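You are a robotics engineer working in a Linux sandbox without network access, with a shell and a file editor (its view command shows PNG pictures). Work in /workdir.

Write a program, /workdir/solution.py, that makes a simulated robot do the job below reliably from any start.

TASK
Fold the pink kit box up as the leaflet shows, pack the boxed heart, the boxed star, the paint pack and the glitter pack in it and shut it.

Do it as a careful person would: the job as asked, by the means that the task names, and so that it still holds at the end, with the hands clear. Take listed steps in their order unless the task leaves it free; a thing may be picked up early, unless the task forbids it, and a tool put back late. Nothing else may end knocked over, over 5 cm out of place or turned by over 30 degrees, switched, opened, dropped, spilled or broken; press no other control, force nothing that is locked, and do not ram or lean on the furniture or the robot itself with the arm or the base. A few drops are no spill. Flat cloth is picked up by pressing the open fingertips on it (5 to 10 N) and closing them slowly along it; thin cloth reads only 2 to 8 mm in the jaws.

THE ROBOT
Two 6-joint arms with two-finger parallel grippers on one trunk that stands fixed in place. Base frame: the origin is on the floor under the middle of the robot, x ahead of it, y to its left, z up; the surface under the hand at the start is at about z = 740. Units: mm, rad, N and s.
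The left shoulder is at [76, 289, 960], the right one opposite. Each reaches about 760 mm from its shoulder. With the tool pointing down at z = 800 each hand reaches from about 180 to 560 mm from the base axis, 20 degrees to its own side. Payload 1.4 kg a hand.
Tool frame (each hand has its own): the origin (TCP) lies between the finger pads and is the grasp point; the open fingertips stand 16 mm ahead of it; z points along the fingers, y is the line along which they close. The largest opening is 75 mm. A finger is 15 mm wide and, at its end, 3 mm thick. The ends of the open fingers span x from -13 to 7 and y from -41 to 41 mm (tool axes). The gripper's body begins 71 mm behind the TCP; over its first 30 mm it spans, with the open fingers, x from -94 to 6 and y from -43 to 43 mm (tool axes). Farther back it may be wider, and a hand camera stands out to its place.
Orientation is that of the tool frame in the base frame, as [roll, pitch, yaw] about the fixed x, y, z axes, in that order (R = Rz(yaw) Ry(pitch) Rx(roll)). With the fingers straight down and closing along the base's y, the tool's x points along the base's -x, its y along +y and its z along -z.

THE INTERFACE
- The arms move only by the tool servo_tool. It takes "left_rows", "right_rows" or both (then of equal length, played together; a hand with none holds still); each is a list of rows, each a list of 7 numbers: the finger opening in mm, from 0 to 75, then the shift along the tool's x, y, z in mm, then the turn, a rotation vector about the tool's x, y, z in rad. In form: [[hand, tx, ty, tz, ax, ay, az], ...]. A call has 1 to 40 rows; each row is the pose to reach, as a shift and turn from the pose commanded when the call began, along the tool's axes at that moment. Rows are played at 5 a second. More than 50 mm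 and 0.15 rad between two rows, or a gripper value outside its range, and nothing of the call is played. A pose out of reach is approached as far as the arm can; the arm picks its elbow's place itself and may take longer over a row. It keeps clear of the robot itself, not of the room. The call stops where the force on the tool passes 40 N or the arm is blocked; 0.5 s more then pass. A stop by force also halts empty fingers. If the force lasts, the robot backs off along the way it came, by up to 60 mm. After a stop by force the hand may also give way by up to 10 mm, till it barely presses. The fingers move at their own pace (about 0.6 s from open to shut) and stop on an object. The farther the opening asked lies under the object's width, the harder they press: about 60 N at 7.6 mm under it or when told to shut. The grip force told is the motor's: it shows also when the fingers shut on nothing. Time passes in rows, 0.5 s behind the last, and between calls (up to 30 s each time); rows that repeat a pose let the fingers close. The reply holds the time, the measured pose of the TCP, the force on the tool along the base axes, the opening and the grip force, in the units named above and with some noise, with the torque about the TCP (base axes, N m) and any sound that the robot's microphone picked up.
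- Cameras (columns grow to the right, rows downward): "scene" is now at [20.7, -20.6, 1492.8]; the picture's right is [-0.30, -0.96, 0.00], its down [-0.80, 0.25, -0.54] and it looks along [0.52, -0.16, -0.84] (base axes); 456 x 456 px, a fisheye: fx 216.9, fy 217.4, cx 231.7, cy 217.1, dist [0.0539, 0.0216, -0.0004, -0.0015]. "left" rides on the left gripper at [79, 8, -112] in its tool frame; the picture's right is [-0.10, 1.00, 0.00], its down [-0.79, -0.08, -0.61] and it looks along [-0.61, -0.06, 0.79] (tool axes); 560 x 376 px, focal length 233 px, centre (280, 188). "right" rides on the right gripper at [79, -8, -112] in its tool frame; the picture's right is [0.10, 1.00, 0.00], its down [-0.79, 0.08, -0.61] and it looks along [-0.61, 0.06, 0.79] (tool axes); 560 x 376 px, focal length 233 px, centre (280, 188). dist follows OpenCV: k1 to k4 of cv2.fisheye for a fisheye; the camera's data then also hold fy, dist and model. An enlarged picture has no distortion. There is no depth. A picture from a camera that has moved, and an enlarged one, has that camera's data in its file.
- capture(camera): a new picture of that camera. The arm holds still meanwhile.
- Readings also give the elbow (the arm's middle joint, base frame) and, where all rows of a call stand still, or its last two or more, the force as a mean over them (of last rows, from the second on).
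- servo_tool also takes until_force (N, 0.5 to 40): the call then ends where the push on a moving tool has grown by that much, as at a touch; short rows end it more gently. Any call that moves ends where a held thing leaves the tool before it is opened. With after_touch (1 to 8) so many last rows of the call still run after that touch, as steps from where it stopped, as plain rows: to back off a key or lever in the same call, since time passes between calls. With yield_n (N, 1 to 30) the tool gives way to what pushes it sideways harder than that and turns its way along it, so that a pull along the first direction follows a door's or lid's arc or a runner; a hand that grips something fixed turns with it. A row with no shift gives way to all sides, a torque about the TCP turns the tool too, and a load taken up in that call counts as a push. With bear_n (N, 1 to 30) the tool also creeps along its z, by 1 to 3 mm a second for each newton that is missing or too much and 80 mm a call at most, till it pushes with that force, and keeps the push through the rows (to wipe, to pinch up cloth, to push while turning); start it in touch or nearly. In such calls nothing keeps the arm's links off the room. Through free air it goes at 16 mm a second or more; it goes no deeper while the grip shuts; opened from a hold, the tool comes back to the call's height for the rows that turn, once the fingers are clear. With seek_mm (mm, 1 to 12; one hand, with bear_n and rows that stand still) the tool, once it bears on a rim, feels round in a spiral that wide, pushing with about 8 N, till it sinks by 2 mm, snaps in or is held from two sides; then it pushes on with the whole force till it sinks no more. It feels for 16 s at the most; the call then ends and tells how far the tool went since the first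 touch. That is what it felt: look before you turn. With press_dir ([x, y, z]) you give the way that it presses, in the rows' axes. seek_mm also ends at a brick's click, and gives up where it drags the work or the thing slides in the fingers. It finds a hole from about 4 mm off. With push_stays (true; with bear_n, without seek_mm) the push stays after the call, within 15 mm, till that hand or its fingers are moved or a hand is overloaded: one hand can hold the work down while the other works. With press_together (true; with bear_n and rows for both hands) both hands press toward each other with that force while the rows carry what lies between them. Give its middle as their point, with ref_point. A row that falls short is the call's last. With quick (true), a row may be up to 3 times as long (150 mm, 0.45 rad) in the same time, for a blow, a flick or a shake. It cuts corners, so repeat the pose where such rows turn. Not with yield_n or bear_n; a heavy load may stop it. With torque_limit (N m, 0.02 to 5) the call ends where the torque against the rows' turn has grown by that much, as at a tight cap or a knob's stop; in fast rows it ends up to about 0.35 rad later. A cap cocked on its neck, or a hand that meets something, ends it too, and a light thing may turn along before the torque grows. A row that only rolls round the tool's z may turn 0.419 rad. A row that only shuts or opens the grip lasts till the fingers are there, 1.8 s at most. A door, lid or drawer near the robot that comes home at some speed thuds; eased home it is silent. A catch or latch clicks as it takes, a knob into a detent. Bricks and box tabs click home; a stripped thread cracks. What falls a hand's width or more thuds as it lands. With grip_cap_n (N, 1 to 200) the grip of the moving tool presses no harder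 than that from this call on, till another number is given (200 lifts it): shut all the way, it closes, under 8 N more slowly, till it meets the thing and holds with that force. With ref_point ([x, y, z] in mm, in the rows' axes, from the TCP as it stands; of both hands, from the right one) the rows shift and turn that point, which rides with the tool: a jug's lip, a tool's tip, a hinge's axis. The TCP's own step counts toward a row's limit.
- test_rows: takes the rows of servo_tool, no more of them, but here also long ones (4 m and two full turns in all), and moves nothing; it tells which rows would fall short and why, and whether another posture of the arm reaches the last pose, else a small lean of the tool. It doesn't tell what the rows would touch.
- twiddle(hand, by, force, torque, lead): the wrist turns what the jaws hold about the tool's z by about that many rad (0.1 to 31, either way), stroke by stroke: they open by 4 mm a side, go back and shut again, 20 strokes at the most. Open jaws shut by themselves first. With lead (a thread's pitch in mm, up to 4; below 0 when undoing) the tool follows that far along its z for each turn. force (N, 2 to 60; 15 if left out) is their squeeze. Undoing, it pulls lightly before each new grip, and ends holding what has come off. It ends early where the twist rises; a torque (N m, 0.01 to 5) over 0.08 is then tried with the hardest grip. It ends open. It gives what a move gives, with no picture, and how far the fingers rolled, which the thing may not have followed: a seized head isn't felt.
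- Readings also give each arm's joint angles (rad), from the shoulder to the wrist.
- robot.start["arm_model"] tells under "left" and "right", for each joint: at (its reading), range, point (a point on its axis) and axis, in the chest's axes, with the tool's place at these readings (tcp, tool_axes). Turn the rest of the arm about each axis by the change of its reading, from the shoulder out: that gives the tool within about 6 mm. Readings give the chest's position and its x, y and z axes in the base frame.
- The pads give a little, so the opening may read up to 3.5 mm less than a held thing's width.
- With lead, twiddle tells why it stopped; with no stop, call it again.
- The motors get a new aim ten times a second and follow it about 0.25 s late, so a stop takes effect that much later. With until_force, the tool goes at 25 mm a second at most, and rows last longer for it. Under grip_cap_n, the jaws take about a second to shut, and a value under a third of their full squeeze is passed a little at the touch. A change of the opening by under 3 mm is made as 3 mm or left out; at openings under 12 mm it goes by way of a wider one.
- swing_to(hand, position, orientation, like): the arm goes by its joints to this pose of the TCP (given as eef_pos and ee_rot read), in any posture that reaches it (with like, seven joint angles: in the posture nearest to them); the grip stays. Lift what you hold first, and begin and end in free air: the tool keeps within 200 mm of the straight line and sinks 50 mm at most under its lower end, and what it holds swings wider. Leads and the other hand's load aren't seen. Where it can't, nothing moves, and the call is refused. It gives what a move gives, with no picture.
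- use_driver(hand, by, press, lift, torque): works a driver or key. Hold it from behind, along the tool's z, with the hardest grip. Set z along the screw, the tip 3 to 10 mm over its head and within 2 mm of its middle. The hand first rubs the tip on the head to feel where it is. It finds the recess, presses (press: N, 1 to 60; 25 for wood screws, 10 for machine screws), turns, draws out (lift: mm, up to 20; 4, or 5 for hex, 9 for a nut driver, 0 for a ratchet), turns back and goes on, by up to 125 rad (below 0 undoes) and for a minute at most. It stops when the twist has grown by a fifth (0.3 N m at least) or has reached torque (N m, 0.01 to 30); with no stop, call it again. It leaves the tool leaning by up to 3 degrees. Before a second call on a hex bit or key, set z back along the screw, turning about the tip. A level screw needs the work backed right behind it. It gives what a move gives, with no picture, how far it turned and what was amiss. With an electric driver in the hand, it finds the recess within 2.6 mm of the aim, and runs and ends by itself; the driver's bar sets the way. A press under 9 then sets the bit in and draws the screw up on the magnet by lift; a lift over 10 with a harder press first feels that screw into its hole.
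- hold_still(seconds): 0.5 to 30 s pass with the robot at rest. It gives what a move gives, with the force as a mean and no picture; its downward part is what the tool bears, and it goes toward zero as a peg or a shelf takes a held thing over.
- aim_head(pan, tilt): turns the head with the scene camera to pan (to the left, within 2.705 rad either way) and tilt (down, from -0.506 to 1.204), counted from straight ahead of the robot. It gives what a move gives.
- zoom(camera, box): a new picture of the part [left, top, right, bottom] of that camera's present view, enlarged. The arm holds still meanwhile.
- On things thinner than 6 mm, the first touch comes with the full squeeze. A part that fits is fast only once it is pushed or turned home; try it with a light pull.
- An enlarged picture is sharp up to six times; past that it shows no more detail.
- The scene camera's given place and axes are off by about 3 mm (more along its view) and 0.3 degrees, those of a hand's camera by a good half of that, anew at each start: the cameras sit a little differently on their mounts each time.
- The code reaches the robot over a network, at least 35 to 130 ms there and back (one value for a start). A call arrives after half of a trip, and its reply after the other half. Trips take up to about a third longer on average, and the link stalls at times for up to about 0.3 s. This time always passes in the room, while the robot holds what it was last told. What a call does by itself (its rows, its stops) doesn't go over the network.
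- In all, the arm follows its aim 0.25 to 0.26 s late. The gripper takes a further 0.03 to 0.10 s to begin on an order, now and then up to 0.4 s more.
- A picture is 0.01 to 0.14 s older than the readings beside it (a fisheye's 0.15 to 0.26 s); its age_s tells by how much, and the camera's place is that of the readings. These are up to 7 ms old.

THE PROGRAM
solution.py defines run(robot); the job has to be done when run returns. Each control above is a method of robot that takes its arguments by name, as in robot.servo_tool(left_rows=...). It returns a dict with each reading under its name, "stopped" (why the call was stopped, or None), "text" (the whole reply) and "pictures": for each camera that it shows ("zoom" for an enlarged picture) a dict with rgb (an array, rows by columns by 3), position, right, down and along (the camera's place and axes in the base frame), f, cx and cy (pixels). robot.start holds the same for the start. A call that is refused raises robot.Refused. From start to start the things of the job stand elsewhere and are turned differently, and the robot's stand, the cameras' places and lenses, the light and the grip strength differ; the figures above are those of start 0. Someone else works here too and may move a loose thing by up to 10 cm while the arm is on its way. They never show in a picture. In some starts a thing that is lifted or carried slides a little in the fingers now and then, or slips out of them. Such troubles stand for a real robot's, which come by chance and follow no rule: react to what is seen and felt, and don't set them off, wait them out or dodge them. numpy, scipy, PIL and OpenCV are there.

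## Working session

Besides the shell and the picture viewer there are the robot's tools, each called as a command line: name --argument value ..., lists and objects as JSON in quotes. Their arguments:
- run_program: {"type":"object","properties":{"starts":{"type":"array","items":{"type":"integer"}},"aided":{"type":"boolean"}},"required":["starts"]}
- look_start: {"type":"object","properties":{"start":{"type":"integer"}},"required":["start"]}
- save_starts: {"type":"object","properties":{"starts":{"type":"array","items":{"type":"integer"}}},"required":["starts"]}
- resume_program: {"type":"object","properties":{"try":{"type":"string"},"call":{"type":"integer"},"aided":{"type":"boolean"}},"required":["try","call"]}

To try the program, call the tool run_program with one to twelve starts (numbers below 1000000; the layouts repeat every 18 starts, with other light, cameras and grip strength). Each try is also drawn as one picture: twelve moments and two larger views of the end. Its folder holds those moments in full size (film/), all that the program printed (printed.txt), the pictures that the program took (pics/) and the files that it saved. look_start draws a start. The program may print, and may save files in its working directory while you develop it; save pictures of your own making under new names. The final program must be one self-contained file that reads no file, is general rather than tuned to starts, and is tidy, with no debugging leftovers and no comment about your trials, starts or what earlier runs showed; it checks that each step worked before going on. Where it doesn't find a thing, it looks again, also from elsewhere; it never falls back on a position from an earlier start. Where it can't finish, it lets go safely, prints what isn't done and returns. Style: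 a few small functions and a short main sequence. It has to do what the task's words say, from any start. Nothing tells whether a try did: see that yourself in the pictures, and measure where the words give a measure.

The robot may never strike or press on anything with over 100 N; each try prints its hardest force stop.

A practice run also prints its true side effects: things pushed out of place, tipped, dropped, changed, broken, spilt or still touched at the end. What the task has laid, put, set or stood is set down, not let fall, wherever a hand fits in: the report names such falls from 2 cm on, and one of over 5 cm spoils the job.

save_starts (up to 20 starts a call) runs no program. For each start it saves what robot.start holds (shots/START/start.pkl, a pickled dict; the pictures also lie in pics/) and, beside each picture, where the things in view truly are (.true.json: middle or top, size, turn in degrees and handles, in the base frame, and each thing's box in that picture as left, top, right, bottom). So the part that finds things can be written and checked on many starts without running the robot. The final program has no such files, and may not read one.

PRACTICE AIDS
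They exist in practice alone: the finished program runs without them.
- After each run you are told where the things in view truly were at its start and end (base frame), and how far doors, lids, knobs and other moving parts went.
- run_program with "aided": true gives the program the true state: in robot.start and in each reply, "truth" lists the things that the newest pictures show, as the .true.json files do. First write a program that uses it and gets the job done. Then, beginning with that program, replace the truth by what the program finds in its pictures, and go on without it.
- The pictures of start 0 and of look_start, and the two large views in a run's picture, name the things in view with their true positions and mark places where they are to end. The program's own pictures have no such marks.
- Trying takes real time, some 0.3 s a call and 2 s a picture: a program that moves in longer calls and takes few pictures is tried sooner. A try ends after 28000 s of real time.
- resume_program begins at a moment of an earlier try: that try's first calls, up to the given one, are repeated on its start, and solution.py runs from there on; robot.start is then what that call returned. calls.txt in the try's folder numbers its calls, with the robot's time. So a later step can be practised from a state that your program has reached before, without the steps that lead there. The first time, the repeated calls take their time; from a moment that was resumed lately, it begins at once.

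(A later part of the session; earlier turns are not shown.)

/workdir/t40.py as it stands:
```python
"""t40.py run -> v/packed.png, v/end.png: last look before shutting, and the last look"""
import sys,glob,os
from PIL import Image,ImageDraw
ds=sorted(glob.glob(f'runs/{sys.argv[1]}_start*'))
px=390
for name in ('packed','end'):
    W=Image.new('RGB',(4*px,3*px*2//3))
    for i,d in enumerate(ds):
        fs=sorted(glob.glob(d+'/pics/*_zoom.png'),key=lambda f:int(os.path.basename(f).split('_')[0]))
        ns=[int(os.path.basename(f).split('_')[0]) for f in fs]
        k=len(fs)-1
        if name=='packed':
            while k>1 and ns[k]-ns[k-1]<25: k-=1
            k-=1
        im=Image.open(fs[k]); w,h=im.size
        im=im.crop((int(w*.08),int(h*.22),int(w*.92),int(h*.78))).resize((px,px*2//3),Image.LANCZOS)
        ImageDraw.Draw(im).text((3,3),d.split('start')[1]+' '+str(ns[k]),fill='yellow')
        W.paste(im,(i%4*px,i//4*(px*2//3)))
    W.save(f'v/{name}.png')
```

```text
truly, parts that move: pink kit box right side turns from 90 (shut) to 0 (open) degrees: 0 at the start, 0 to 140.3 on the way, 90 at the end; pink kit box wall top turns from 90 (shut) to 0 (open) degrees: -0 at the start, -0.3 to 95.6 on the way, 89 at the end; pink kit box left front ear turns from 90 (shut) to 0 (open) degrees: -0 at the start, -8.9 to 144.2 on the way, 89.6 at the end; pink kit box front wall turns from 90 (shut) to 0 (open) degrees: -0 at the start, -0.8 to 90.6 on the way, 89.3 at the end; pink kit box inner wall turns from 90 (shut) to 0 (open) degrees: 0 at the start, 0 to 109.4 on the way, 90.1 at the end; pink kit box right front ear turns from 90 (shut) to 0 (open) degrees: -0 at the start, -12.2 to 144.4 on the way, 89.6 at the end; pink kit box right back ear turns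 from 90 (shut) to 0 (open) degrees: 0 at the start, -12.2 to 144.4 on the way, 89.4 at the end; pink kit box left side turns from 90 (shut) to 0 (open) degrees: 0 at the start, 0 to 138.7 on the way, 89.2 at the end
The box is folded, packed and shut.

start 1050: the program ran to its end; ended at 1293 s after 511 calls; force stops 0; side effects: none; picture: runs/068_start1050/film.png
truly, at the start (base frame, mm): pink kit box middle [460.0, -73.0, 741.0], turned -88.0 degrees; boxed heart middle [310.0, 177.0, 748.0], turned -89.0 degrees; pink kit box inside top [461.0, -73.0, 743.0], turned -88.0 degrees; boxed star middle [546.0, 181.0, 748.0], turned -75.0 degrees; paint pack middle [542.0, -310.0, 748.0], turned 114.0 degrees; glitter pack middle [516.0, -237.0, 748.0], turned 14.0 degrees; pink kit box right front ear middle [376.0, -184.0, 741.0], turned to -0.0 degrees (shut 90.0, open 0.0); pink kit box wall top middle [350.0, -76.0, 741.0], turned to -0.0 degrees (shut 90.0, open 0.0); pink kit box front wall middle [375.0, -75.0, 741.0], turned to -0.0 degrees (shut 90.0, open 0.0); pink kit box inner wall middle [324.0, -76.0, 741.0], turned to 0.0 degrees (shut 90.0, open 0.0); pink kit box right side middle [463.0, -182.0, 741.0], turned to 0.0 degrees (shut 90.0, open 0.0); pink kit box left front ear middle [370.0, 34.0, 741.0], turned to -0.0 degrees (shut 90.0, open 0.0); pink kit box right back ear middle [546.0, -179.0, 741.0], turned to 0.0 degrees (shut 90.0, open 0.0); pink kit box left side middle [457.0, 37.0, 741.0], turned to 0.0 degrees (shut 90.0, open 0.0); pink kit box back wall middle [544.0, -70.0, 741.0], turned to -0.0 degrees (shut 90.0, open 0.0); pink kit box left back ear middle [540.0, 39.0, 741.0], turned to 0.0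 degrees (shut 90.0, open 0.0)
truly, at the end (base frame, mm): pink kit box middle [375.0, 6.0, 741.0], turned -180.0 degrees; boxed star middle [338.0, -17.0, 751.0], turned 0.0 degrees; pink kit box wall top middle [374.0, 65.0, 787.0], turned to 87.5 degrees (shut 90.0, open 0.0); pink kit box front wall middle [374.0, 68.0, 764.0], turned to 89.3 degrees (shut 90.0, open 0.0); pink kit box back wall middle [375.0, -56.0, 764.0], turned to 87.2 degrees (shut 90.0, open 0.0); pink kit box inner wall middle [374.0, 61.0, 765.0], turned to 91.6 degrees (shut 90.0, open 0.0); pink kit box lid flap middle [374.0, 57.0, 769.0], turned to 87.1 degrees (shut 90.0, open 0.0); end wall middle [338.0, -680.0, 762.0], turned -87.0 degrees; pink kit box right lid wing middle [295.0, 1.0, 770.0], turned to 96.2 degrees (shut 90.0, open 0.0); pink kit box lid middle [375.0, -1.0, 787.0], turned to 92.4 degrees (shut 90.0, open 0.0); pink kit box right side middle [288.0, 6.0, 764.0], turned to 89.8 degrees (shut 90.0, open 0.0); end wall middle [408.0, -680.0, 762.0], turned -93.0 degrees; long wall middle [488.0, -665.0, 762.0], turned -92.0 degrees
truly, parts that move: pink kit box right front ear turns from 90 (shut) to 0 (open) degrees: -0 at the start, -12.7 to 144.7 on the way, 89.6 at the end; pink kit box wall top turns from 90 (shut) to 0 (open) degrees: -0 at the start, -0.3 to 94.1 on the way, 87.5 at the end; pink kit box front wall turns from 90 (shut) to 0 (open) degrees: -0 at the start, -0.4 to 90.6 on the way, 89.3 at the end; pink kit box inner wall turns from 90 (shut) to 0 (open) degrees: 0 at the start, 0 to 108.5 on the way, 91.6 at the end; pink kit box right side turns from 90 (shut) to 0 (open) degrees: 0 at the start, 0 to 140.5 on the way, 89.8 at the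 end; pink kit box left front ear turns from 90 (shut) to 0 (open) degrees: -0 at the start, -0 to 143.9 on the way, 89.6 at the end; pink kit box right back ear turns from 90 (shut) to 0 (open) degrees: 0 at the start, -12.7 to 144.4 on the way, 89.4 at the end; pink kit box left side turns from 90 (shut) to 0 (open) degrees: 0 at the start, 0 to 127.9 on the way, 89 at the end
The box is folded, packed and shut.

start 1051: the program ran to its end; ended at 1198 s after 492 calls; force stops 0; side effects: none; picture: runs/068_start1051/film.png
truly, at the start (base frame, mm): pink kit box middle [349.0, 5.0, 741.0], turned -72.0 degrees; boxed heart middle [342.0, 224.0, 748.0], turned 146.0 degrees; pink kit box inside top [351.0, 5.0, 743.0], turned -72.0 degrees; boxed star middle [548.0, 237.0, 748.0], turned -160.0 degrees; paint pack middle [495.0, -176.0, 748.0], turned -37.0 degrees; glitter pack middle [409.0, -179.0, 748.0], turned -180.0 degrees; pink kit box left side middle [316.0, 109.0, 741.0], turned to 0.0 degrees (shut 90.0, open 0.0); pink kit box left front ear middle [233.0, 82.0, 741.0], turned to -0.0 degrees (shut 90.0, open 0.0); pink kit box left back ear middle [396.0, 134.0, 741.0], turned to 0.0 degrees (shut 90.0, open 0.0); end wall middle [288.0, -630.0, 762.0], turned -87.0 degrees; pink kit box front wall middle [269.0, -21.0, 741.0], turned to -0.0 degrees (shut 90.0, open 0.0); end wall middle [358.0, -630.0, 762.0], turned -93.0 degrees; pink kit box back wall middle [429.0, 30.0, 741.0], turned to -0.0 degrees (shut 90.0, open 0.0); pink kit box wall top middle [244.0, -29.0, 741.0], turned to -0.0 degrees (shut 90.0, open 0.0); pink kit box left lid wing middle [477.0, 149.0, 741.0], turned to 0.0 degrees (shut 90.0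, open 0.0); pink kit box inner wall middle [220.0, -36.0, 741.0], turned to -0.0 degrees (shut 90.0, open 0.0)
truly, at the end (base frame, mm): pink kit box middle [362.0, 0.0, 741.0], turned 178.0 degrees; pink kit box inside top [362.0, -2.0, 743.0], turned 178.0 degrees; boxed star middle [325.0, -24.0, 751.0], turned -3.0 degrees; end wall middle [288.0, -630.0, 762.0], turned -87.0 degrees; pink kit box wall top middle [365.0, 58.0, 787.0], turned to 89.6 degrees (shut 90.0, open 0.0); end wall middle [358.0, -630.0, 762.0], turned -93.0 degrees; pink kit box front wall middle [365.0, 62.0, 764.0], turned to 89.3 degrees (shut 90.0, open 0.0); pink kit box back wall middle [359.0, -63.0, 764.0], turned to 87.2 degrees (shut 90.0, open 0.0); pink kit box inner wall middle [364.0, 55.0, 764.0], turned to 89.5 degrees (shut 90.0, open 0.0); pink kit box lid flap middle [364.0, 50.0, 769.0], turned to 86.8 degrees (shut 90.0, open 0.0); long wall middle [438.0, -615.0, 762.0], turned -92.0 degrees; pink kit box lid middle [362.0, -7.0, 787.0], turned to 92.6 degrees (shut 90.0, open 0.0); pink kit box right side middle [276.0, 4.0, 764.0], turned to 90.2 degrees (shut 90.0, open 0.0); pink kit box right lid wing middle [282.0, -1.0, 770.0], turned to 98.5 degrees (shut 90.0, open 0.0); long wall middle [508.0, -615.0, 762.0], turned -88.0 degrees; pink kit box left lid wing middle [442.0, -8.0, 770.0], turned to 94.8 degrees (shut 90.0, open 0.0)
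truly, parts that move: pink kit box left side turns from 90 (shut) to 0 (open) degrees: 0 at the start, 0 to 138.8 on the way, 89.1 at the end; pink kit box left front ear turns from 90 (shut) to 0 (open) degrees: -0 at the start, -9 to 144 on the way, 89.6 at the end; pink kit box left back ear turns from 90 (shut) to 0 (open) degrees: 0 at the start, -9 to 145.3 on the way, 89.3 at the end; pink kit box front wall turns from 90 (shut) to 0 (open) degrees: -0 at the start, -0.7 to 90.6 on the way, 89.3 at the end; pink kit box back wall turns from 90 (shut) to 0 (open) degrees: -0 at the start, -1.9 to 90.6 on the way, 87.2 at the end; pink kit box wall top turns from 90 (shut) to 0 (open) degrees: -0 at the start, -0.3 to 96.6 on the way, 89.6 at the end; pink kit box left lid wing turns from 90 (shut) to 0 (open) degrees: 0 at the start, 0 to 158.5 on the way, 94.8 at the end; pink kit box inner wall turns from 90 (shut) to 0 (open) degrees: -0 at the start, -0 to 109.1 on the way, 89.5 at the end
Trouble while moving the glitter pack aside: the item is not in the fingers.
The box is folded, packed and shut.

start 1052: the program ran to its end; ended at 1177 s after 456 calls; force stops 0; side effects: none; picture: runs/068_start1052/film.png
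truly, at the start (base frame, mm): pink kit box middle [373.0, 9.0, 741.0], turned -87.0 degrees; boxed heart middle [361.0, 209.0, 748.0], turned 75.0 degrees; pink kit box inside top [375.0, 9.0, 743.0], turned -87.0 degrees; boxed star middle [572.0, 210.0, 748.0], turned -112.0 degrees; paint pack middle [297.0, -260.0, 748.0], turned 64.0 degrees; glitter pack middle [399.0, -236.0, 748.0], turned -81.0 degrees; pink kit box right side middle [379.0, -100.0, 741.0], turned to 0.0 degrees (shut 90.0, open 0.0); pink kit box right front ear middle [292.0, -105.0, 741.0], turned to -0.0 degrees (shut 90.0, open 0.0); pink kit box right back ear middle [463.0, -96.0, 741.0], turned to 0.0 degrees (shut 90.0, open 0.0); pink kit box front wall middle [289.0, 4.0, 741.0], turned to -0.0 degrees (shut 90.0, open 0.0); pink kit box wall top middle [263.0, 3.0, 741.0], turned to -0.0 degrees (shut 90.0, open 0.0); pink kit box inner wall middle [238.0, 2.0, 741.0], turned to 0.0 degrees (shut 90.0, open 0.0); pink kit box right lid wing middle [544.0, -81.0, 741.0], turned to 0.0 degrees (shut 90.0, open 0.0); pink kit box back wall middle [458.0, 13.0, 741.0], turned to -0.0 degrees (shut 90.0, open 0.0); pink kit box lid middle [537.0, 17.0, 741.0], turned to -0.0 degrees (shut 90.0, open 0.0); pink kit box left side middle [368.0, 118.0, 741.0], turned to 0.0 degrees (shut 90.0, open 0.0)
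truly, at the end (base frame, mm): pink kit box middle [362.0, 4.0, 741.0], turned 174.0 degrees; pink kit box inside top [362.0, 2.0, 743.0], turned 174.0 degrees; boxed star middle [325.0, -17.0, 751.0], turned -6.0 degrees; pink kit box wall top middle [368.0, 62.0, 787.0], turned to 89.0 degrees (shut 90.0, open 0.0); pink kit box front wall middle [369.0, 65.0, 764.0], turned to 89.3 degrees (shut 90.0, open 0.0); pink kit box back wall middle [356.0, -59.0, 764.0], turned to 87.2 degrees (shut 90.0, open 0.0); pink kit box inner wall middle [368.0, 58.0, 764.0], turned to 90.1 degrees (shut 90.0, open 0.0); pink kit box lid flap middle [368.0, 54.0, 769.0], turned to 86.9 degrees (shut 90.0, open 0.0); end wall middle [288.0, -680.0, 762.0], turned -87.0 degrees; pink kit box right side middle [276.0, 13.0, 764.0], turned to 90.0 degrees (shut 90.0, open 0.0); pink kit box right lid wing middle [282.0, 7.0, 770.0], turned to 97.4 degrees (shut 90.0, open 0.0); end wall middle [358.0, -680.0, 762.0], turned -93.0 degrees; pink kit box lid middle [362.0, -4.0, 787.0], turned to 92.6 degrees (shut 90.0, open 0.0); long wall middle [438.0, -665.0, 762.0], turned -92.0 degrees; pink kit box left lid wing middle [441.0, -9.0, 770.0], turned to 98.8 degrees (shut 90.0, open 0.0); pink kit box left side middle [449.0, -6.0, 764.0], turned to 89.1 degrees (shut 90.0, open 0.0)
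truly, parts that move: pink kit box right side turns from 90 (shut) to 0 (open) degrees: 0 at the start, 0 to 139.4 on the way, 90 at the end; pink kit box right front ear turns from 90 (shut) to 0 (open) degrees: -0 at the start, -10.4 to 144.5 on the way, 89.6 at the end; pink kit box right back ear turns from 90 (shut) to 0 (open) degrees: 0 at the start, -10.3 to 143.6 on the way, 89.4 at the end; pink kit box front wall turns from 90 (shut) to 0 (open) degrees: -0 at the start, -1 to 90.7 on the way, 89.3 at the end; pink kit box wall top turns from 90 (shut) to 0 (open) degrees: -0 at the start, -0.3 to 96.2 on the way, 89 at the end; pink kit box inner wall turns from 90 (shut) to 0 (open) degrees: 0 at the start, 0 to 109.1 on the way, 90.1 at the end; pink kit box right lid wing turns from 90 (shut) to 0 (open) degrees: 0 at the start, 0 to 162.9 on the way, 97.4 at the end; pink kit box back wall turns from 90 (shut) to 0 (open) degrees: -0 at the start, -2 to 90.6 on the way, 87.2 at the end
The box is folded, packed and shut.

start 1053: the program ran to its end; ended at 1167 s after 460 calls; force stops 0; side effects: none; picture: runs/068_start1053/film.png
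truly, at the start (base frame, mm): pink kit box middle [346.0, -91.0, 741.0], turned -84.0 degrees; boxed heart middle [474.0, 109.0, 748.0], turned -154.0 degrees; pink kit box inside top [348.0, -91.0, 743.0], turned -84.0 degrees; boxed star middle [569.0, 127.0, 748.0], turned -19.0 degrees; paint pack middle [273.0, -337.0, 748.0], turned -90.0 degrees; glitter pack middle [379.0, -300.0, 748.0], turned 113.0 degrees; pink kit box right side middle [357.0, -200.0, 741.0], turned to 0.0 degrees (shut 90.0, open 0.0); pink kit box right front ear middle [270.0, -208.0, 741.0], turned to -0.0 degrees (shut 90.0, open 0.0); pink kit box right back ear middle [440.0, -192.0, 741.0], turned to 0.0 degrees (shut 90.0, open 0.0); pink kit box front wall middle [262.0, -100.0, 741.0], turned to -0.0 degrees (shut 90.0, open 0.0); pink kit box wall top middle [236.0, -102.0, 741.0], turned to -0.0 degrees (shut 90.0, open 0.0); pink kit box back wall middle [430.0, -83.0, 741.0], turned to -0.0 degrees (shut 90.0, open 0.0); pink kit box inner wall middle [211.0, -105.0, 741.0], turned to -0.0 degrees (shut 90.0, open 0.0); pink kit box right lid wing middle [521.0, -173.0, 741.0], turned to 0.0 degrees (shut 90.0, open 0.0); pink kit box lid middle [509.0, -75.0, 741.0], turned to -0.0 degrees (shut 90.0, open 0.0); pink kit box left side middle [335.0, 17.0, 741.0], turned to 0.0 degrees (shut 90.0, open 0.0)
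truly, at the end (base frame, mm): pink kit box middle [365.0, 13.0, 741.0], turned 178.0 degrees; pink kit box inside top [365.0, 11.0, 743.0], turned 178.0 degrees; boxed star middle [330.0, -13.0, 751.0], turned 178.0 degrees; pink kit box wall top middle [367.0, 72.0, 787.0], turned to 88.6 degrees (shut 90.0, open 0.0); pink kit box front wall middle [367.0, 75.0, 764.0], turned to 89.3 degrees (shut 90.0, open 0.0); pink kit box inner wall middle [367.0, 68.0, 765.0], turned to 90.5 degrees (shut 90.0, open 0.0); pink kit box lid flap middle [367.0, 63.0, 766.0], turned to 85.8 degrees (shut 90.0, open 0.0); pink kit box back wall middle [363.0, -49.0, 764.0], turned to 87.3 degrees (shut 90.0, open 0.0); pink kit box right side middle [279.0, 16.0, 764.0], turned to 90.1 degrees (shut 90.0, open 0.0); pink kit box right lid wing middle [285.0, 11.0, 769.0], turned to 95.4 degrees (shut 90.0, open 0.0); pink kit box lid middle [365.0, 6.0, 785.0], turned to 93.8 degrees (shut 90.0, open 0.0); pink kit box left lid wing middle [445.0, 6.0, 769.0], turned to 97.7 degrees (shut 90.0, open 0.0); pink kit box left side middle [452.0, 10.0, 764.0], turned to 89.3 degrees (shut 90.0, open 0.0); end wall middle [288.0, -730.0, 762.0], turned -87.0 degrees
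truly, parts that move: pink kit box right side turns from 90 (shut) to 0 (open) degrees: 0 at the start, 0 to 139.8 on the way, 90.1 at the end; pink kit box right front ear turns from 90 (shut) to 0 (open) degrees: -0 at the start, -11.1 to 144.1 on the way, 89.6 at the end; pink kit box right back ear turns from 90 (shut) to 0 (open) degrees: 0 at the start, -11.1 to 143.7 on the way, 89.4 at the end; pink kit box front wall turns from 90 (shut) to 0 (open) degrees: -0 at the start, -0.5 to 90.6 on the way, 89.3 at the end; pink kit box wall top turns from 90 (shut) to 0 (open) degrees: -0 at the start, -0.3 to 96.2 on the way, 88.6 at the end; pink kit box back wall turns from 90 (shut) to 0 (open) degrees: -0 at the start, -3.5 to 90.6 on the way, 87.3 at the end; pink kit box inner wall turns from 90 (shut) to 0 (open) degrees: -0 at the start, -0 to 108.4 on the way, 90.5 at the end; pink kit box right lid wing turns from 90 (shut) to 0 (open) degrees: 0 at the start, 0 to 159.9 on the way, 95.4 at the end
Trouble while packing the boxed star: the fingers do not get round the boxed star.
The box is folded, packed and shut.

start 1054: the program ran to its end; ended at 1167 s after 473 calls; force stops 2, the hardest at 40 N; side effects: none; picture: runs/068_start1054/film.png
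truly, at the start (base frame, mm): pink kit box middle [293.0, 33.0, 741.0], turned -98.0 degrees; boxed heart middle [428.0, 360.0, 748.0], turned -68.0 degrees; pink kit box inside top [295.0, 32.0, 743.0], turned -98.0 degrees; boxed star middle [472.0, 227.0, 748.0], turned 19.0 degrees; paint pack middle [313.0, -188.0, 748.0], turned 40.0 degrees; glitter pack middle [545.0, -152.0, 748.0], turned 94.0 degrees; pink kit box right side middle [279.0, -76.0, 741.0], turned to 0.0 degrees (shut 90.0, open 0.0); pink kit box right back ear middle [362.0, -86.0, 741.0], turned to 0.0 degrees (shut 90.0, open 0.0); pink kit box left side middle [308.0, 141.0, 741.0], turned to 0.0 degrees (shut 90.0, open 0.0); pink kit box left back ear middle [391.0, 130.0, 741.0], turned to 0.0 degrees (shut 90.0, open 0.0); pink kit box right front ear middle [193.0, -64.0, 741.0], turned to -0.0 degrees (shut 90.0, open 0.0); pink kit box right lid wing middle [445.0, -87.0, 741.0], turned to 0.0 degrees (shut 90.0, open 0.0); pink kit box back wall middle [377.0, 22.0, 741.0], turned to -0.0 degrees (shut 90.0, open 0.0); pink kit box left front ear middle [222.0, 152.0, 741.0], turned to -0.0 degrees (shut 90.0, open 0.0); pink kit box left lid wing middle [471.0, 109.0, 741.0], turned to 0.0 degrees (shut 90.0, open 0.0); pink kit box lid middle [455.0, 11.0, 741.0], turned to -0.0 degrees (shut 90.0, open 0.0)
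truly, at the end (base frame, mm): pink kit box middle [357.0, -5.0, 741.0], turned 174.0 degrees; pink kit box inside top [357.0, -7.0, 743.0], turned 174.0 degrees; boxed star middle [318.0, -24.0, 751.0], turned 175.0 degrees; end wall middle [308.0, -630.0, 762.0], turned -93.0 degrees; end wall middle [238.0, -630.0, 762.0], turned -87.0 degrees; pink kit box back wall middle [351.0, -68.0, 764.0], turned to 87.3 degrees (shut 90.0, open 0.0); long wall middle [388.0, -615.0, 762.0], turned -92.0 degrees; pink kit box wall top middle [363.0, 53.0, 787.0], turned to 87.7 degrees (shut 90.0, open 0.0); pink kit box front wall middle [363.0, 56.0, 764.0], turned to 89.3 degrees (shut 90.0, open 0.0); pink kit box inner wall middle [362.0, 49.0, 765.0], turned to 91.4 degrees (shut 90.0, open 0.0); pink kit box lid flap middle [362.0, 45.0, 767.0], turned to 86.2 degrees (shut 90.0, open 0.0); long wall middle [458.0, -615.0, 762.0], turned -88.0 degrees; pink kit box lid middle [356.0, -12.0, 786.0], turned to 93.4 degrees (shut 90.0, open 0.0); pink kit box right lid wing middle [277.0, -2.0, 769.0], turned to 96.8 degrees (shut 90.0, open 0.0); pink kit box right side middle [271.0, 3.0, 764.0], turned to 89.3 degrees (shut 90.0, open 0.0); pink kit box left lid wing middle [436.0, -18.0, 769.0], turned to 97.6 degrees (shut 90.0, open 0.0)
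truly, parts that move: pink kit box right side turns from 90 (shut) to 0 (open) degrees: 0 at the start, 0 to 137.1 on the way, 89.3 at the end; pink kit box right back ear turns from 90 (shut) to 0 (open) degrees: 0 at the start, -5.4 to 144.5 on the way, 89.3 at the end; pink kit box left side turns from 90 (shut) to 0 (open) degrees: 0 at the start, 0 to 137.2 on the way, 89.2 at the end; pink kit box left back ear turns from 90 (shut) to 0 (open) degrees: 0 at the start, -5.7 to 144.4 on the way, 89.3 at the end; pink kit box right front ear turns from 90 (shut) to 0 (open) degrees: -0 at the start, -5.4 to 144.1 on the way, 89.6 at the end; pink kit box right lid wing turns from 90 (shut) to 0 (open) degrees: 0 at the start, 0 to 162 on the way, 96.8 at the end; pink kit box back wall turns from 90 (shut) to 0 (open) degrees: -0 at the start, -2.4 to 90.6 on the way, 87.3 at the end; pink kit box left front ear turns from 90 (shut) to 0 (open) degrees: -0 at the start, -5.7 to 144.4 on the way, 89.6 at the end
Trouble while folding the wing: a move was stopped: out of reach.
The box is folded, packed and shut.

start 1055: the program ran to its end; ended at 1192 s after 468 calls; force stops 2, the hardest at 40 N; side effects: none; picture: runs/068_start1055/film.png
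truly, at the start (base frame, mm): pink kit box middle [408.0, -2.0, 741.0], turned -127.0 degrees; boxed heart middle [246.0, 257.0, 748.0], turned -73.0 degrees; pink kit box inside top [409.0, -3.0, 743.0], turned -127.0 degrees; boxed star middle [471.0, 282.0, 748.0], turned 9.0 degrees; paint pack middle [491.0, -351.0, 748.0], turned -104.0 degrees; glitter pack middle [348.0, -369.0, 748.0], turned 136.0 degrees; pink kit box inner wall middle [299.0, 80.0, 741.0], turned to 0.0 degrees (shut 90.0, open 0.0); pink kit box wall top middle [320.0, 65.0, 741.0], turned to -0.0 degrees (shut 90.0, open 0.0); pink kit box front wall middle [341.0, 49.0, 741.0], turned to -0.0 degrees (shut 90.0, open 0.0); pink kit box left front ear middle [404.0, 138.0, 741.0], turned to -0.0 degrees (shut 90.0, open 0.0); pink kit box right front ear middle [273.0, -36.0, 741.0], turned to -0.0 degrees (shut 90.0, open 0.0); pink kit box right side middle [342.0, -89.0, 741.0], turned to 0.0 degrees (shut 90.0, open 0.0); pink kit box left side middle [474.0, 86.0, 741.0], turned to 0.0 degrees (shut 90.0, open 0.0); pink kit box right back ear middle [409.0, -139.0, 741.0], turned to 0.0 degrees (shut 90.0, open 0.0); pink kit box right lid wing middle [481.0, -180.0, 741.0], turned to 0.0 degrees (shut 90.0, open 0.0); pink kit box back wall middle [475.0, -52.0, 741.0], turned to -0.0 degrees (shut 90.0, open 0.0)
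truly, at the end (base frame, mm): pink kit box middle [373.0, 1.0, 741.0], turned -179.0 degrees; pink kit box inside top [373.0, -1.0, 743.0], turned -179.0 degrees; boxed star middle [340.0, -24.0, 751.0], turned -178.0 degrees; pink kit box wall top middle [372.0, 59.0, 787.0], turned to 89.3 degrees (shut 90.0, open 0.0); pink kit box front wall middle [372.0, 63.0, 764.0], turned to 89.3 degrees (shut 90.0, open 0.0); pink kit box back wall middle [375.0, -62.0, 764.0], turned to 87.3 degrees (shut 90.0, open 0.0); pink kit box inner wall middle [372.0, 55.0, 764.0], turned to 89.8 degrees (shut 90.0, open 0.0); pink kit box lid flap middle [372.0, 51.0, 765.0], turned to 85.2 degrees (shut 90.0, open 0.0); end wall middle [288.0, -680.0, 762.0], turned -87.0 degrees; pink kit box right lid wing middle [293.0, -6.0, 768.0], turned to 94.9 degrees (shut 90.0, open 0.0); pink kit box lid middle [373.0, -6.0, 785.0], turned to 94.4 degrees (shut 90.0, open 0.0); end wall middle [358.0, -680.0, 762.0], turned -93.0 degrees; pink kit box right side middle [287.0, -1.0, 764.0], turned to 90.7 degrees (shut 90.0, open 0.0); long wall middle [438.0, -665.0, 762.0], turned -92.0 degrees; pink kit box left lid wing middle [453.0, -2.0, 768.0], turned to 98.0 degrees (shut 90.0, open 0.0)
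truly, parts that move: pink kit box inner wall turns from 90 (shut) to 0 (open) degrees: 0 at the start, 0 to 107.9 on the way, 89.8 at the end; pink kit box wall top turns from 90 (shut) to 0 (open) degrees: -0 at the start, -0.3 to 95.6 on the way, 89.3 at the end; pink kit box front wall turns from 90 (shut) to 0 (open) degrees: -0 at the start, -1.3 to 90.7 on the way, 89.3 at the end; pink kit box left front ear turns from 90 (shut) to 0 (open) degrees: -0 at the start, -0.2 to 144.2 on the way, 89.6 at the end; pink kit box right front ear turns from 90 (shut) to 0 (open) degrees: -0 at the start, -12.9 to 144 on the way, 89.6 at the end; pink kit box right side turns from 90 (shut) to 0 (open) degrees: 0 at the start, 0 to 140.6 on the way, 90.7 at the end; pink kit box left side turns from 90 (shut) to 0 (open) degrees: 0 at the start, 0 to 133.1 on the way, 89.1 at the end; pink kit box right back ear turns from 90 (shut) to 0 (open) degrees: 0 at the start, -12.9 to 144.1 on the way, 89.4 at the end
Trouble while folding the side: a move was stopped: stopped in row 24 (right hand): the force on the tool passed its limit at 40 N (the readings are from after the stop); the commanded pose is now the measured one.
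The box is folded, packed and shut.

start 1056: the program ran to its end; ended at 1205 s after 483 calls; force stops 2, the hardest at 40 N; side effects: none; picture: runs/068_start1056/film.png
truly, at the start (base frame, mm): pink kit box middle [466.0, 39.0, 741.0], turned -89.0 degrees; boxed heart middle [454.0, 389.0, 748.0], turned 141.0 degrees; pink kit box inside top [468.0, 39.0, 743.0], turned -89.0 degrees; boxed star middle [502.0, 263.0, 748.0], turned 70.0 degrees; paint pack middle [328.0, -167.0, 748.0], turned -64.0 degrees; glitter pack middle [511.0, -140.0, 748.0], turned -8.0 degrees; pink kit box left front ear middle [378.0, 147.0, 741.0], turned to -0.0 degrees (shut 90.0, open 0.0); pink kit box right front ear middle [381.0, -71.0, 741.0], turned to -0.0 degrees (shut 90.0, open 0.0); pink kit box left side middle [465.0, 148.0, 741.0], turned to 0.0 degrees (shut 90.0, open 0.0); pink kit box inner wall middle [331.0, 37.0, 741.0], turned to 0.0 degrees (shut 90.0, open 0.0); pink kit box wall top middle [356.0, 37.0, 741.0], turned to -0.0 degrees (shut 90.0, open 0.0); pink kit box front wall middle [382.0, 38.0, 741.0], turned to -0.0 degrees (shut 90.0, open 0.0); pink kit box right side middle [468.0, -70.0, 741.0], turned to 0.0 degrees (shut 90.0, open 0.0); pink kit box left back ear middle [548.0, 149.0, 741.0], turned to 0.0 degrees (shut 90.0, open 0.0); pink kit box right back ear middle [551.0, -69.0, 741.0], turned to 0.0 degrees (shut 90.0, open 0.0); pink kit box back wall middle [551.0, 40.0, 741.0], turned to -0.0 degrees (shut 90.0, open 0.0)
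truly, at the end (base frame, mm): pink kit box middle [370.0, 6.0, 741.0], turned 175.0 degrees; pink kit box inside top [369.0, 5.0, 743.0], turned 175.0 degrees; boxed star middle [333.0, -17.0, 751.0], turned -5.0 degrees; end wall middle [338.0, -580.0, 762.0], turned -87.0 degrees; end wall middle [408.0, -580.0, 762.0], turned -93.0 degrees; pink kit box wall top middle [375.0, 65.0, 787.0], turned to 88.4 degrees (shut 90.0, open 0.0); pink kit box front wall middle [375.0, 68.0, 764.0], turned to 89.3 degrees (shut 90.0, open 0.0); pink kit box back wall middle [364.0, -56.0, 764.0], turned to 87.3 degrees (shut 90.0, open 0.0); pink kit box inner wall middle [375.0, 61.0, 765.0], turned to 90.7 degrees (shut 90.0, open 0.0); long wall middle [488.0, -565.0, 762.0], turned -92.0 degrees; pink kit box lid flap middle [374.0, 56.0, 766.0], turned to 85.7 degrees (shut 90.0, open 0.0); pink kit box right side middle [284.0, 15.0, 764.0], turned to 90.0 degrees (shut 90.0, open 0.0); pink kit box right lid wing middle [290.0, 9.0, 769.0], turned to 97.6 degrees (shut 90.0, open 0.0); pink kit box lid middle [369.0, -1.0, 785.0], turned to 93.9 degrees (shut 90.0, open 0.0); long wall middle [558.0, -565.0, 762.0], turned -88.0 degrees; pink kit box left lid wing middle [449.0, -6.0, 769.0], turned to 95.7 degrees (shut 90.0, open 0.0)
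truly, parts that move: pink kit box left front ear turns from 90 (shut) to 0 (open) degrees: -0 at the start, -0.2 to 144.3 on the way, 89.6 at the end; pink kit box right front ear turns from 90 (shut) to 0 (open) degrees: -0 at the start, -1.6 to 144.1 on the way, 89.6 at the end; pink kit box left side turns from 90 (shut) to 0 (open) degrees: 0 at the start, 0 to 133.4 on the way, 89.1 at the end; pink kit box inner wall turns from 90 (shut) to 0 (open) degrees: 0 at the start, 0 to 108.6 on the way, 90.7 at the end; pink kit box wall top turns from 90 (shut) to 0 (open) degrees: -0 at the start, -0.3 to 93.6 on the way, 88.4 at the end; pink kit box front wall turns from 90 (shut) to 0 (open) degrees: -0 at the start, -2 to 90.8 on the way, 89.3 at the end; pink kit box right side turns from 90 (shut) to 0 (open) degrees: 0 at the start, 0 to 135.1 on the way, 90 at the end; pink kit box left back ear turns from 90 (shut) to 0 (open) degrees: 0 at the start, -0.1 to 144.5 on the way, 89.4 at the end
Trouble while folding the front ear: a move was stopped: stopped in row 9 (right hand): the force on the tool passed its limit at 40 N (the readings are from after the stop); the commanded pose is now the measured one.
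The box is folded, packed and shut.

start 1057: the program ran to its end; ended at 1222 s after 476 calls; force stops 0; side effects: none; picture: runs/068_start1057/film.png
truly, at the start (base frame, mm): pink kit box middle [391.0, 108.0, 741.0], turned 120.0 degrees; boxed heart middle [399.0, 367.0, 748.0], turned -130.0 degrees; pink kit box inside top [390.0, 107.0, 743.0], turned 120.0 degrees; boxed star middle [584.0, 266.0, 748.0], turned -146.0 degrees; paint pack middle [283.0, -165.0, 748.0], turned -56.0 degrees; glitter pack middle [544.0, -48.0, 748.0], turned 168.0 degrees; pink kit box left lid wing middle [296.0, -60.0, 741.0], turned to 0.0 degrees (shut 90.0, open 0.0); pink kit box lid middle [249.0, 27.0, 741.0], turned to -0.0 degrees (shut 90.0, open 0.0); pink kit box right side middle [337.0, 203.0, 741.0], turned to 0.0 degrees (shut 90.0, open 0.0); pink kit box lid flap middle [185.0, -10.0, 741.0], turned to 0.0 degrees (shut 90.0, open 0.0); pink kit box right back ear middle [265.0, 161.0, 741.0], turned to 0.0 degrees (shut 90.0, open 0.0); pink kit box left back ear middle [373.0, -28.0, 741.0], turned to 0.0 degrees (shut 90.0, open 0.0); pink kit box back wall middle [318.0, 66.0, 741.0], turned to -0.0 degrees (shut 90.0, open 0.0); pink kit box right front ear middle [413.0, 246.0, 741.0], turned to -0.0 degrees (shut 90.0, open 0.0); pink kit box right lid wing middle [198.0, 111.0, 741.0], turned to 0.0 degrees (shut 90.0, open 0.0); pink kit box left side middle [445.0, 13.0, 741.0], turned to -0.0 degrees (shut 90.0, open 0.0)
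truly, at the end (base frame, mm): pink kit box middle [387.0, -9.0, 741.0], turned 178.0 degrees; pink kit box inside top [387.0, -11.0, 743.0], turned 178.0 degrees; boxed star middle [353.0, -34.0, 751.0], turned -1.0 degrees; end wall middle [288.0, -580.0, 762.0], turned -87.0 degrees; end wall middle [358.0, -580.0, 762.0], turned -93.0 degrees; long wall middle [438.0, -565.0, 762.0], turned -92.0 degrees; pink kit box wall top middle [389.0, 50.0, 787.0], turned to 88.4 degrees (shut 90.0, open 0.0); pink kit box back wall middle [385.0, -72.0, 764.0], turned to 87.3 degrees (shut 90.0, open 0.0); long wall middle [508.0, -565.0, 762.0], turned -88.0 degrees; pink kit box front wall middle [389.0, 53.0, 764.0], turned to 89.3 degrees (shut 90.0, open 0.0); pink kit box inner wall middle [389.0, 46.0, 765.0], turned to 90.7 degrees (shut 90.0, open 0.0); pink kit box lid flap middle [388.0, 41.0, 767.0], turned to 86.3 degrees (shut 90.0, open 0.0); pink kit box lid middle [387.0, -16.0, 786.0], turned to 93.2 degrees (shut 90.0, open 0.0); pink kit box right lid wing middle [307.0, -11.0, 770.0], turned to 97.6 degrees (shut 90.0, open 0.0); pink kit box right side middle [300.0, -6.0, 764.0], turned to 89.6 degrees (shut 90.0, open 0.0); pink kit box left lid wing middle [467.0, -16.0, 770.0], turned to 95.5 degrees (shut 90.0, open 0.0)
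truly, parts that move: pink kit box left lid wing turns from 90 (shut) to 0 (open) degrees: 0 at the start, 0 to 159.7 on the way, 95.5 at the end; pink kit box lid turns from 90 (shut) to 0 (open) degrees: -0 at the start, -0.4 to 93.2 on the way, 93.2 at the end; pink kit box right side turns from 90 (shut) to 0 (open) degrees: 0 at the start, 0 to 138.1 on the way, 89.6 at the end; pink kit box lid flap turns from 90 (shut) to 0 (open) degrees: 0 at the start, 0 to 114.1 on the way, 86.3 at the end; pink kit box right back ear turns from 90 (shut) to 0 (open) degrees: 0 at the start, -7.6 to 144.9 on the way, 89.4 at the end; pink kit box left back ear turns from 90 (shut) to 0 (open) degrees: 0 at the start, -0.3 to 144.6 on the way, 89.3 at the end; pink kit box back wall turns from 90 (shut) to 0 (open) degrees: -0 at the start, -1.3 to 90.6 on the way, 87.3 at the end; pink kit box right front ear turns from 90 (shut) to 0 (open) degrees: -0 at the start, -7.6 to 143.7 on the way, 89.6 at the end
The box is folded, packed and shut.

start 1058: the program ran to its end; ended at 1215 s after 471 calls; force stops 1, the hardest at 40 N; side effects: none; picture: runs/068_start1058/film.png
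truly, at the start (base frame, mm): pink kit box middle [401.0, 88.0, 741.0], turned 73.0 degrees; boxed heart middle [306.0, 333.0, 748.0], turned 177.0 degrees; pink kit box inside top [400.0, 88.0, 743.0], turned 73.0 degrees; boxed star middle [457.0, 259.0, 748.0], turned -15.0 degrees; paint pack middle [361.0, -163.0, 748.0], turned -4.0 degrees; glitter pack middle [506.0, -153.0, 748.0], turned 10.0 degrees; pink kit box left back ear middle [289.0, 8.0, 741.0], turned to 0.0 degrees (shut 90.0, open 0.0); pink kit box right back ear middle [353.0, 216.0, 741.0], turned to 0.0 degrees (shut 90.0, open 0.0); pink kit box right lid wing middle [272.0, 230.0, 741.0], turned to 0.0 degrees (shut 90.0, open 0.0); pink kit box left lid wing middle [214.0, 42.0, 741.0], turned to 0.0 degrees (shut 90.0, open 0.0); pink kit box left side middle [369.0, -17.0, 741.0], turned to 0.0 degrees (shut 90.0, open 0.0); pink kit box right side middle [433.0, 192.0, 741.0], turned to 0.0 degrees (shut 90.0, open 0.0); pink kit box back wall middle [321.0, 112.0, 741.0], turned to -0.0 degrees (shut 90.0, open 0.0); pink kit box lid middle [245.0, 136.0, 741.0], turned to -0.0 degrees (shut 90.0, open 0.0); pink kit box left front ear middle [452.0, -42.0, 741.0], turned to -0.0 degrees (shut 90.0, open 0.0); pink kit box right front ear middle [516.0, 166.0, 741.0], turned to -0.0 degrees (shut 90.0, open 0.0)
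truly, at the end (base frame, mm): pink kit box middle [377.0, -3.0, 741.0], turned 179.0 degrees; pink kit box inside top [377.0, -5.0, 743.0], turned 179.0 degrees; boxed star middle [342.0, -28.0, 751.0], turned 179.0 degrees; end wall middle [308.0, -580.0, 762.0], turned -93.0 degrees; end wall middle [238.0, -580.0, 762.0], turned -87.0 degrees; long wall middle [388.0, -565.0, 762.0], turned -92.0 degrees; long wall middle [458.0, -565.0, 762.0], turned -88.0 degrees; pink kit box wall top middle [378.0, 55.0, 787.0], turned to 89.1 degrees (shut 90.0, open 0.0); pink kit box back wall middle [376.0, -66.0, 764.0], turned to 87.3 degrees (shut 90.0, open 0.0); pink kit box front wall middle [378.0, 59.0, 764.0], turned to 89.3 degrees (shut 90.0, open 0.0); pink kit box inner wall middle [378.0, 51.0, 764.0], turned to 90.0 degrees (shut 90.0, open 0.0); pink kit box lid flap middle [378.0, 47.0, 767.0], turned to 86.2 degrees (shut 90.0, open 0.0); pink kit box lid middle [377.0, -10.0, 786.0], turned to 93.4 degrees (shut 90.0, open 0.0); pink kit box right lid wing middle [297.0, -6.0, 769.0], turned to 97.4 degrees (shut 90.0, open 0.0); pink kit box right side middle [291.0, -1.0, 764.0], turned to 89.4 degrees (shut 90.0, open 0.0); pink kit box left lid wing middle [457.0, -9.0, 769.0], turned to 98.5 degrees (shut 90.0, open 0.0)
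truly, parts that move: pink kit box left back ear turns from 90 (shut) to 0 (open) degrees: 0 at the start, -7.1 to 144.4 on the way, 89.3 at the end; pink kit box right back ear turns from 90 (shut) to 0 (open) degrees: 0 at the start, -3.3 to 144.7 on the way, 89.4 at the end; pink kit box right lid wing turns from 90 (shut) to 0 (open) degrees: 0 at the start, 0 to 162.9 on the way, 97.4 at the end; pink kit box left lid wing turns from 90 (shut) to 0 (open) degrees: 0 at the start, 0 to 164.6 on the way, 98.5 at the end; pink kit box left side turns from 90 (shut) to 0 (open) degrees: 0 at the start, 0 to 137.9 on the way, 89.1 at the end; pink kit box right side turns from 90 (shut) to 0 (open) degrees: 0 at the start, 0 to 136.1 on the way, 89.4 at the end; pink kit box back wall turns from 90 (shut) to 0 (open) degrees: -0 at the start, -1.6 to 90.6 on the way, 87.3 at the end; pink kit box lid turns from 90 (shut) to 0 (open) degrees: -0 at the start, -0.1 to 93.4 on the way, 93.4 at the end
The box is folded, packed and shut.
```

```bash
cd /workdir && python3 t40.py 068; cmp solution.py solution_v10.py && cmp solution.py runs/068_start1058/solution.py && echo "solution.py is the tested build"; cat runs/06[68]_*/printed.txt | sed -E 's/[0-9]+/N/g' | cut -c1-90 | sort | uniq -c | sort -rn
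```

```text
solution.py is the tested build
     24 The box is folded, packed and shut.
      5 Trouble while folding the side: a move was stopped: stopped in row N (right hand): the for
      3 Trouble while locking the front wall: the ears are in the inner wall's way.
      3 Trouble while folding the wing: a move was stopped: out of reach.
      2 Trouble while moving the glitter pack aside: the item is not in the fingers.
      2 Trouble while folding the side: a move was stopped: stopped in row N (left hand): the forc
      1 Trouble while packing the boxed star: the fingers do not get round the boxed star.
      1 Trouble while moving the paint pack aside: the item is not in the fingers.
      1 Trouble while moving the paint pack aside: the fingers do not get round the paint pack.
      1 Trouble while folding the front ear: a move was stopped: stopped in row N (right hand): th
```

View /workdir/v/packed.png

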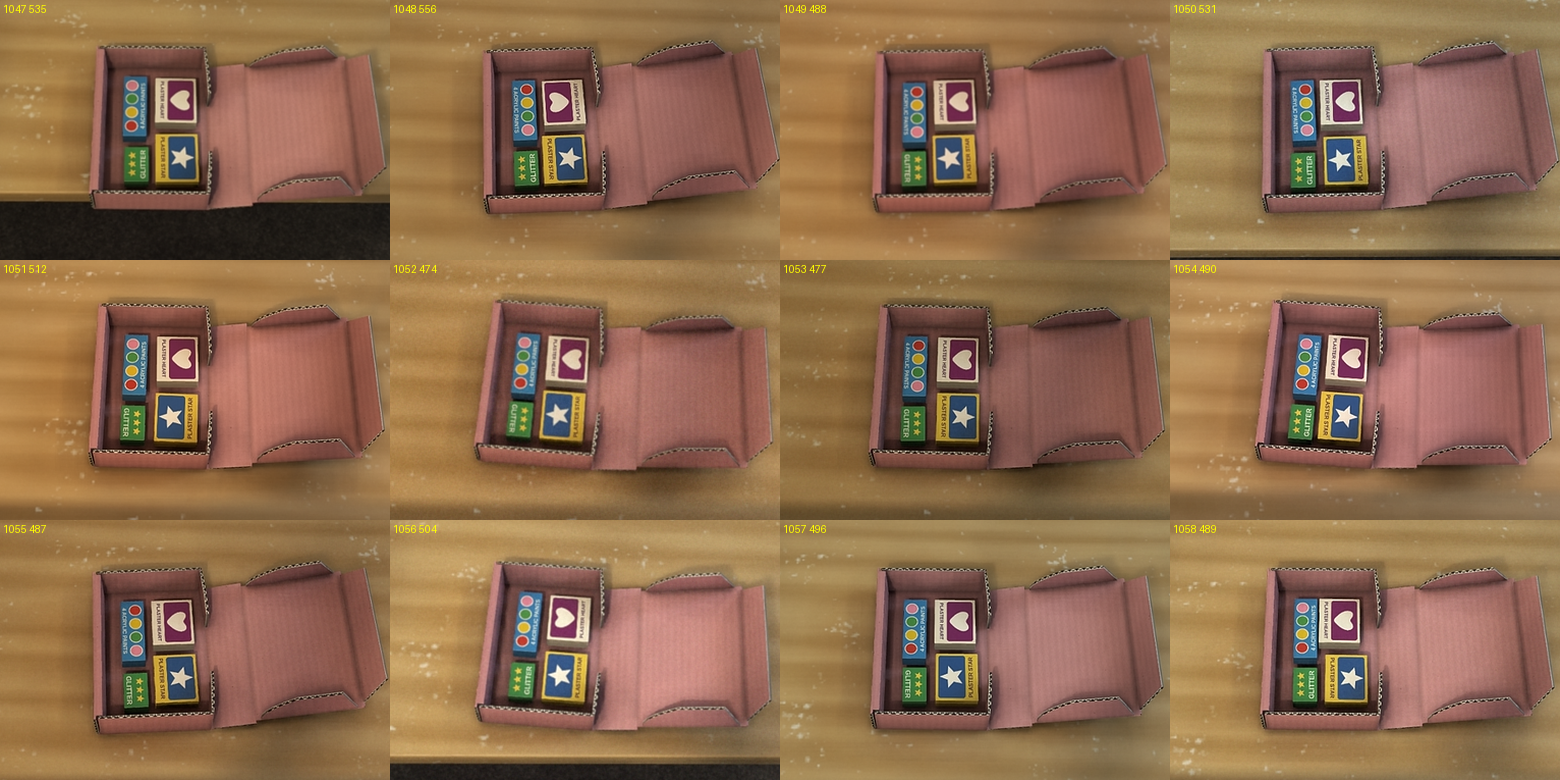

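View /workdir/v/end.png

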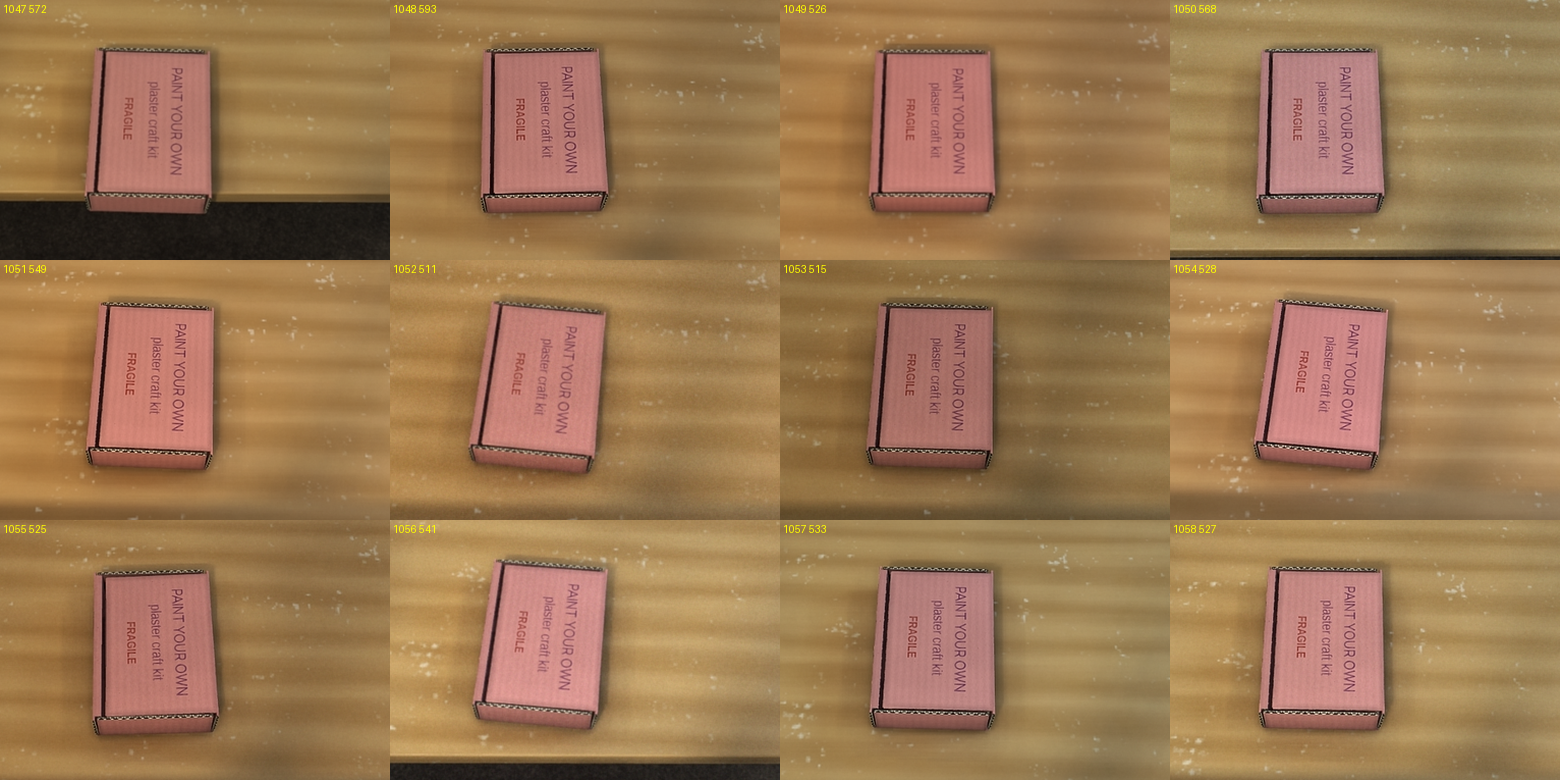

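```bash
cd /workdir && python3 - <<'EOF'
import re
for d in ('066_start1042','068_start1047','068_start1051','066_start1046','068_start1053','068_start1052'):
    L=[l.split() for l in open(f'runs/{d}/calls.txt') if re.match(r'\d+ ',l)]
    out=[]
    for i,l in enumerate(L):
        if l[3]=='capture' and int(l[0])>46:
            j=i+1
            while j<len(L) and L[j][3] not in('zoom','capture'): j+=1
            out.append((int(l[0]),j-i-1))
    print(d,out)
EOF
```

```text
066_start1042 [(61, 7), (73, 10), (90, 10), (107, 10), (390, 14), (410, 14), (430, 14), (450, 14)]
068_start1047 [(56, 10), (73, 10), (90, 10), (402, 14), (422, 14), (442, 14), (462, 14)]
068_start1051 [(61, 7), (73, 10), (90, 10), (107, 10), (381, 14), (401, 14), (421, 14), (441, 14)]
066_start1046 [(57, 10), (74, 10), (91, 10), (392, 14), (412, 14), (432, 14), (452, 14)]
068_start1053 [(63, 10), (80, 10), (338, 14), (358, 14), (378, 14), (398, 6), (409, 14)]
068_start1052 [(61, 10), (78, 10), (95, 10), (345, 14), (365, 14), (385, 14), (405, 14)]
```

```bash
cd /workdir && for d in 068_start1047 066_start1046; do echo $d; sed -n 42,56p runs/$d/calls.txt | awk '{printf "%s:%s ",$1,$4}'; echo; done; cmp solution.py solution_v10.py && echo final-intact
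```

```text
068_start1047
42:zoom 43:servo_tool 44:capture 45:servo_tool 46:servo_tool 47:servo_tool 48:servo_tool 49:servo_tool 50:servo_tool 51:servo_tool 52:zoom 53:zoom 54:zoom 55:servo_tool 56:capture 
066_start1046
42:zoom 43:servo_tool 44:capture 45:servo_tool 46:servo_tool 47:servo_tool 48:servo_tool 49:servo_tool 50:servo_tool 51:zoom 52:zoom 53:zoom 54:zoom 55:zoom 56:servo_tool 
final-intact
```

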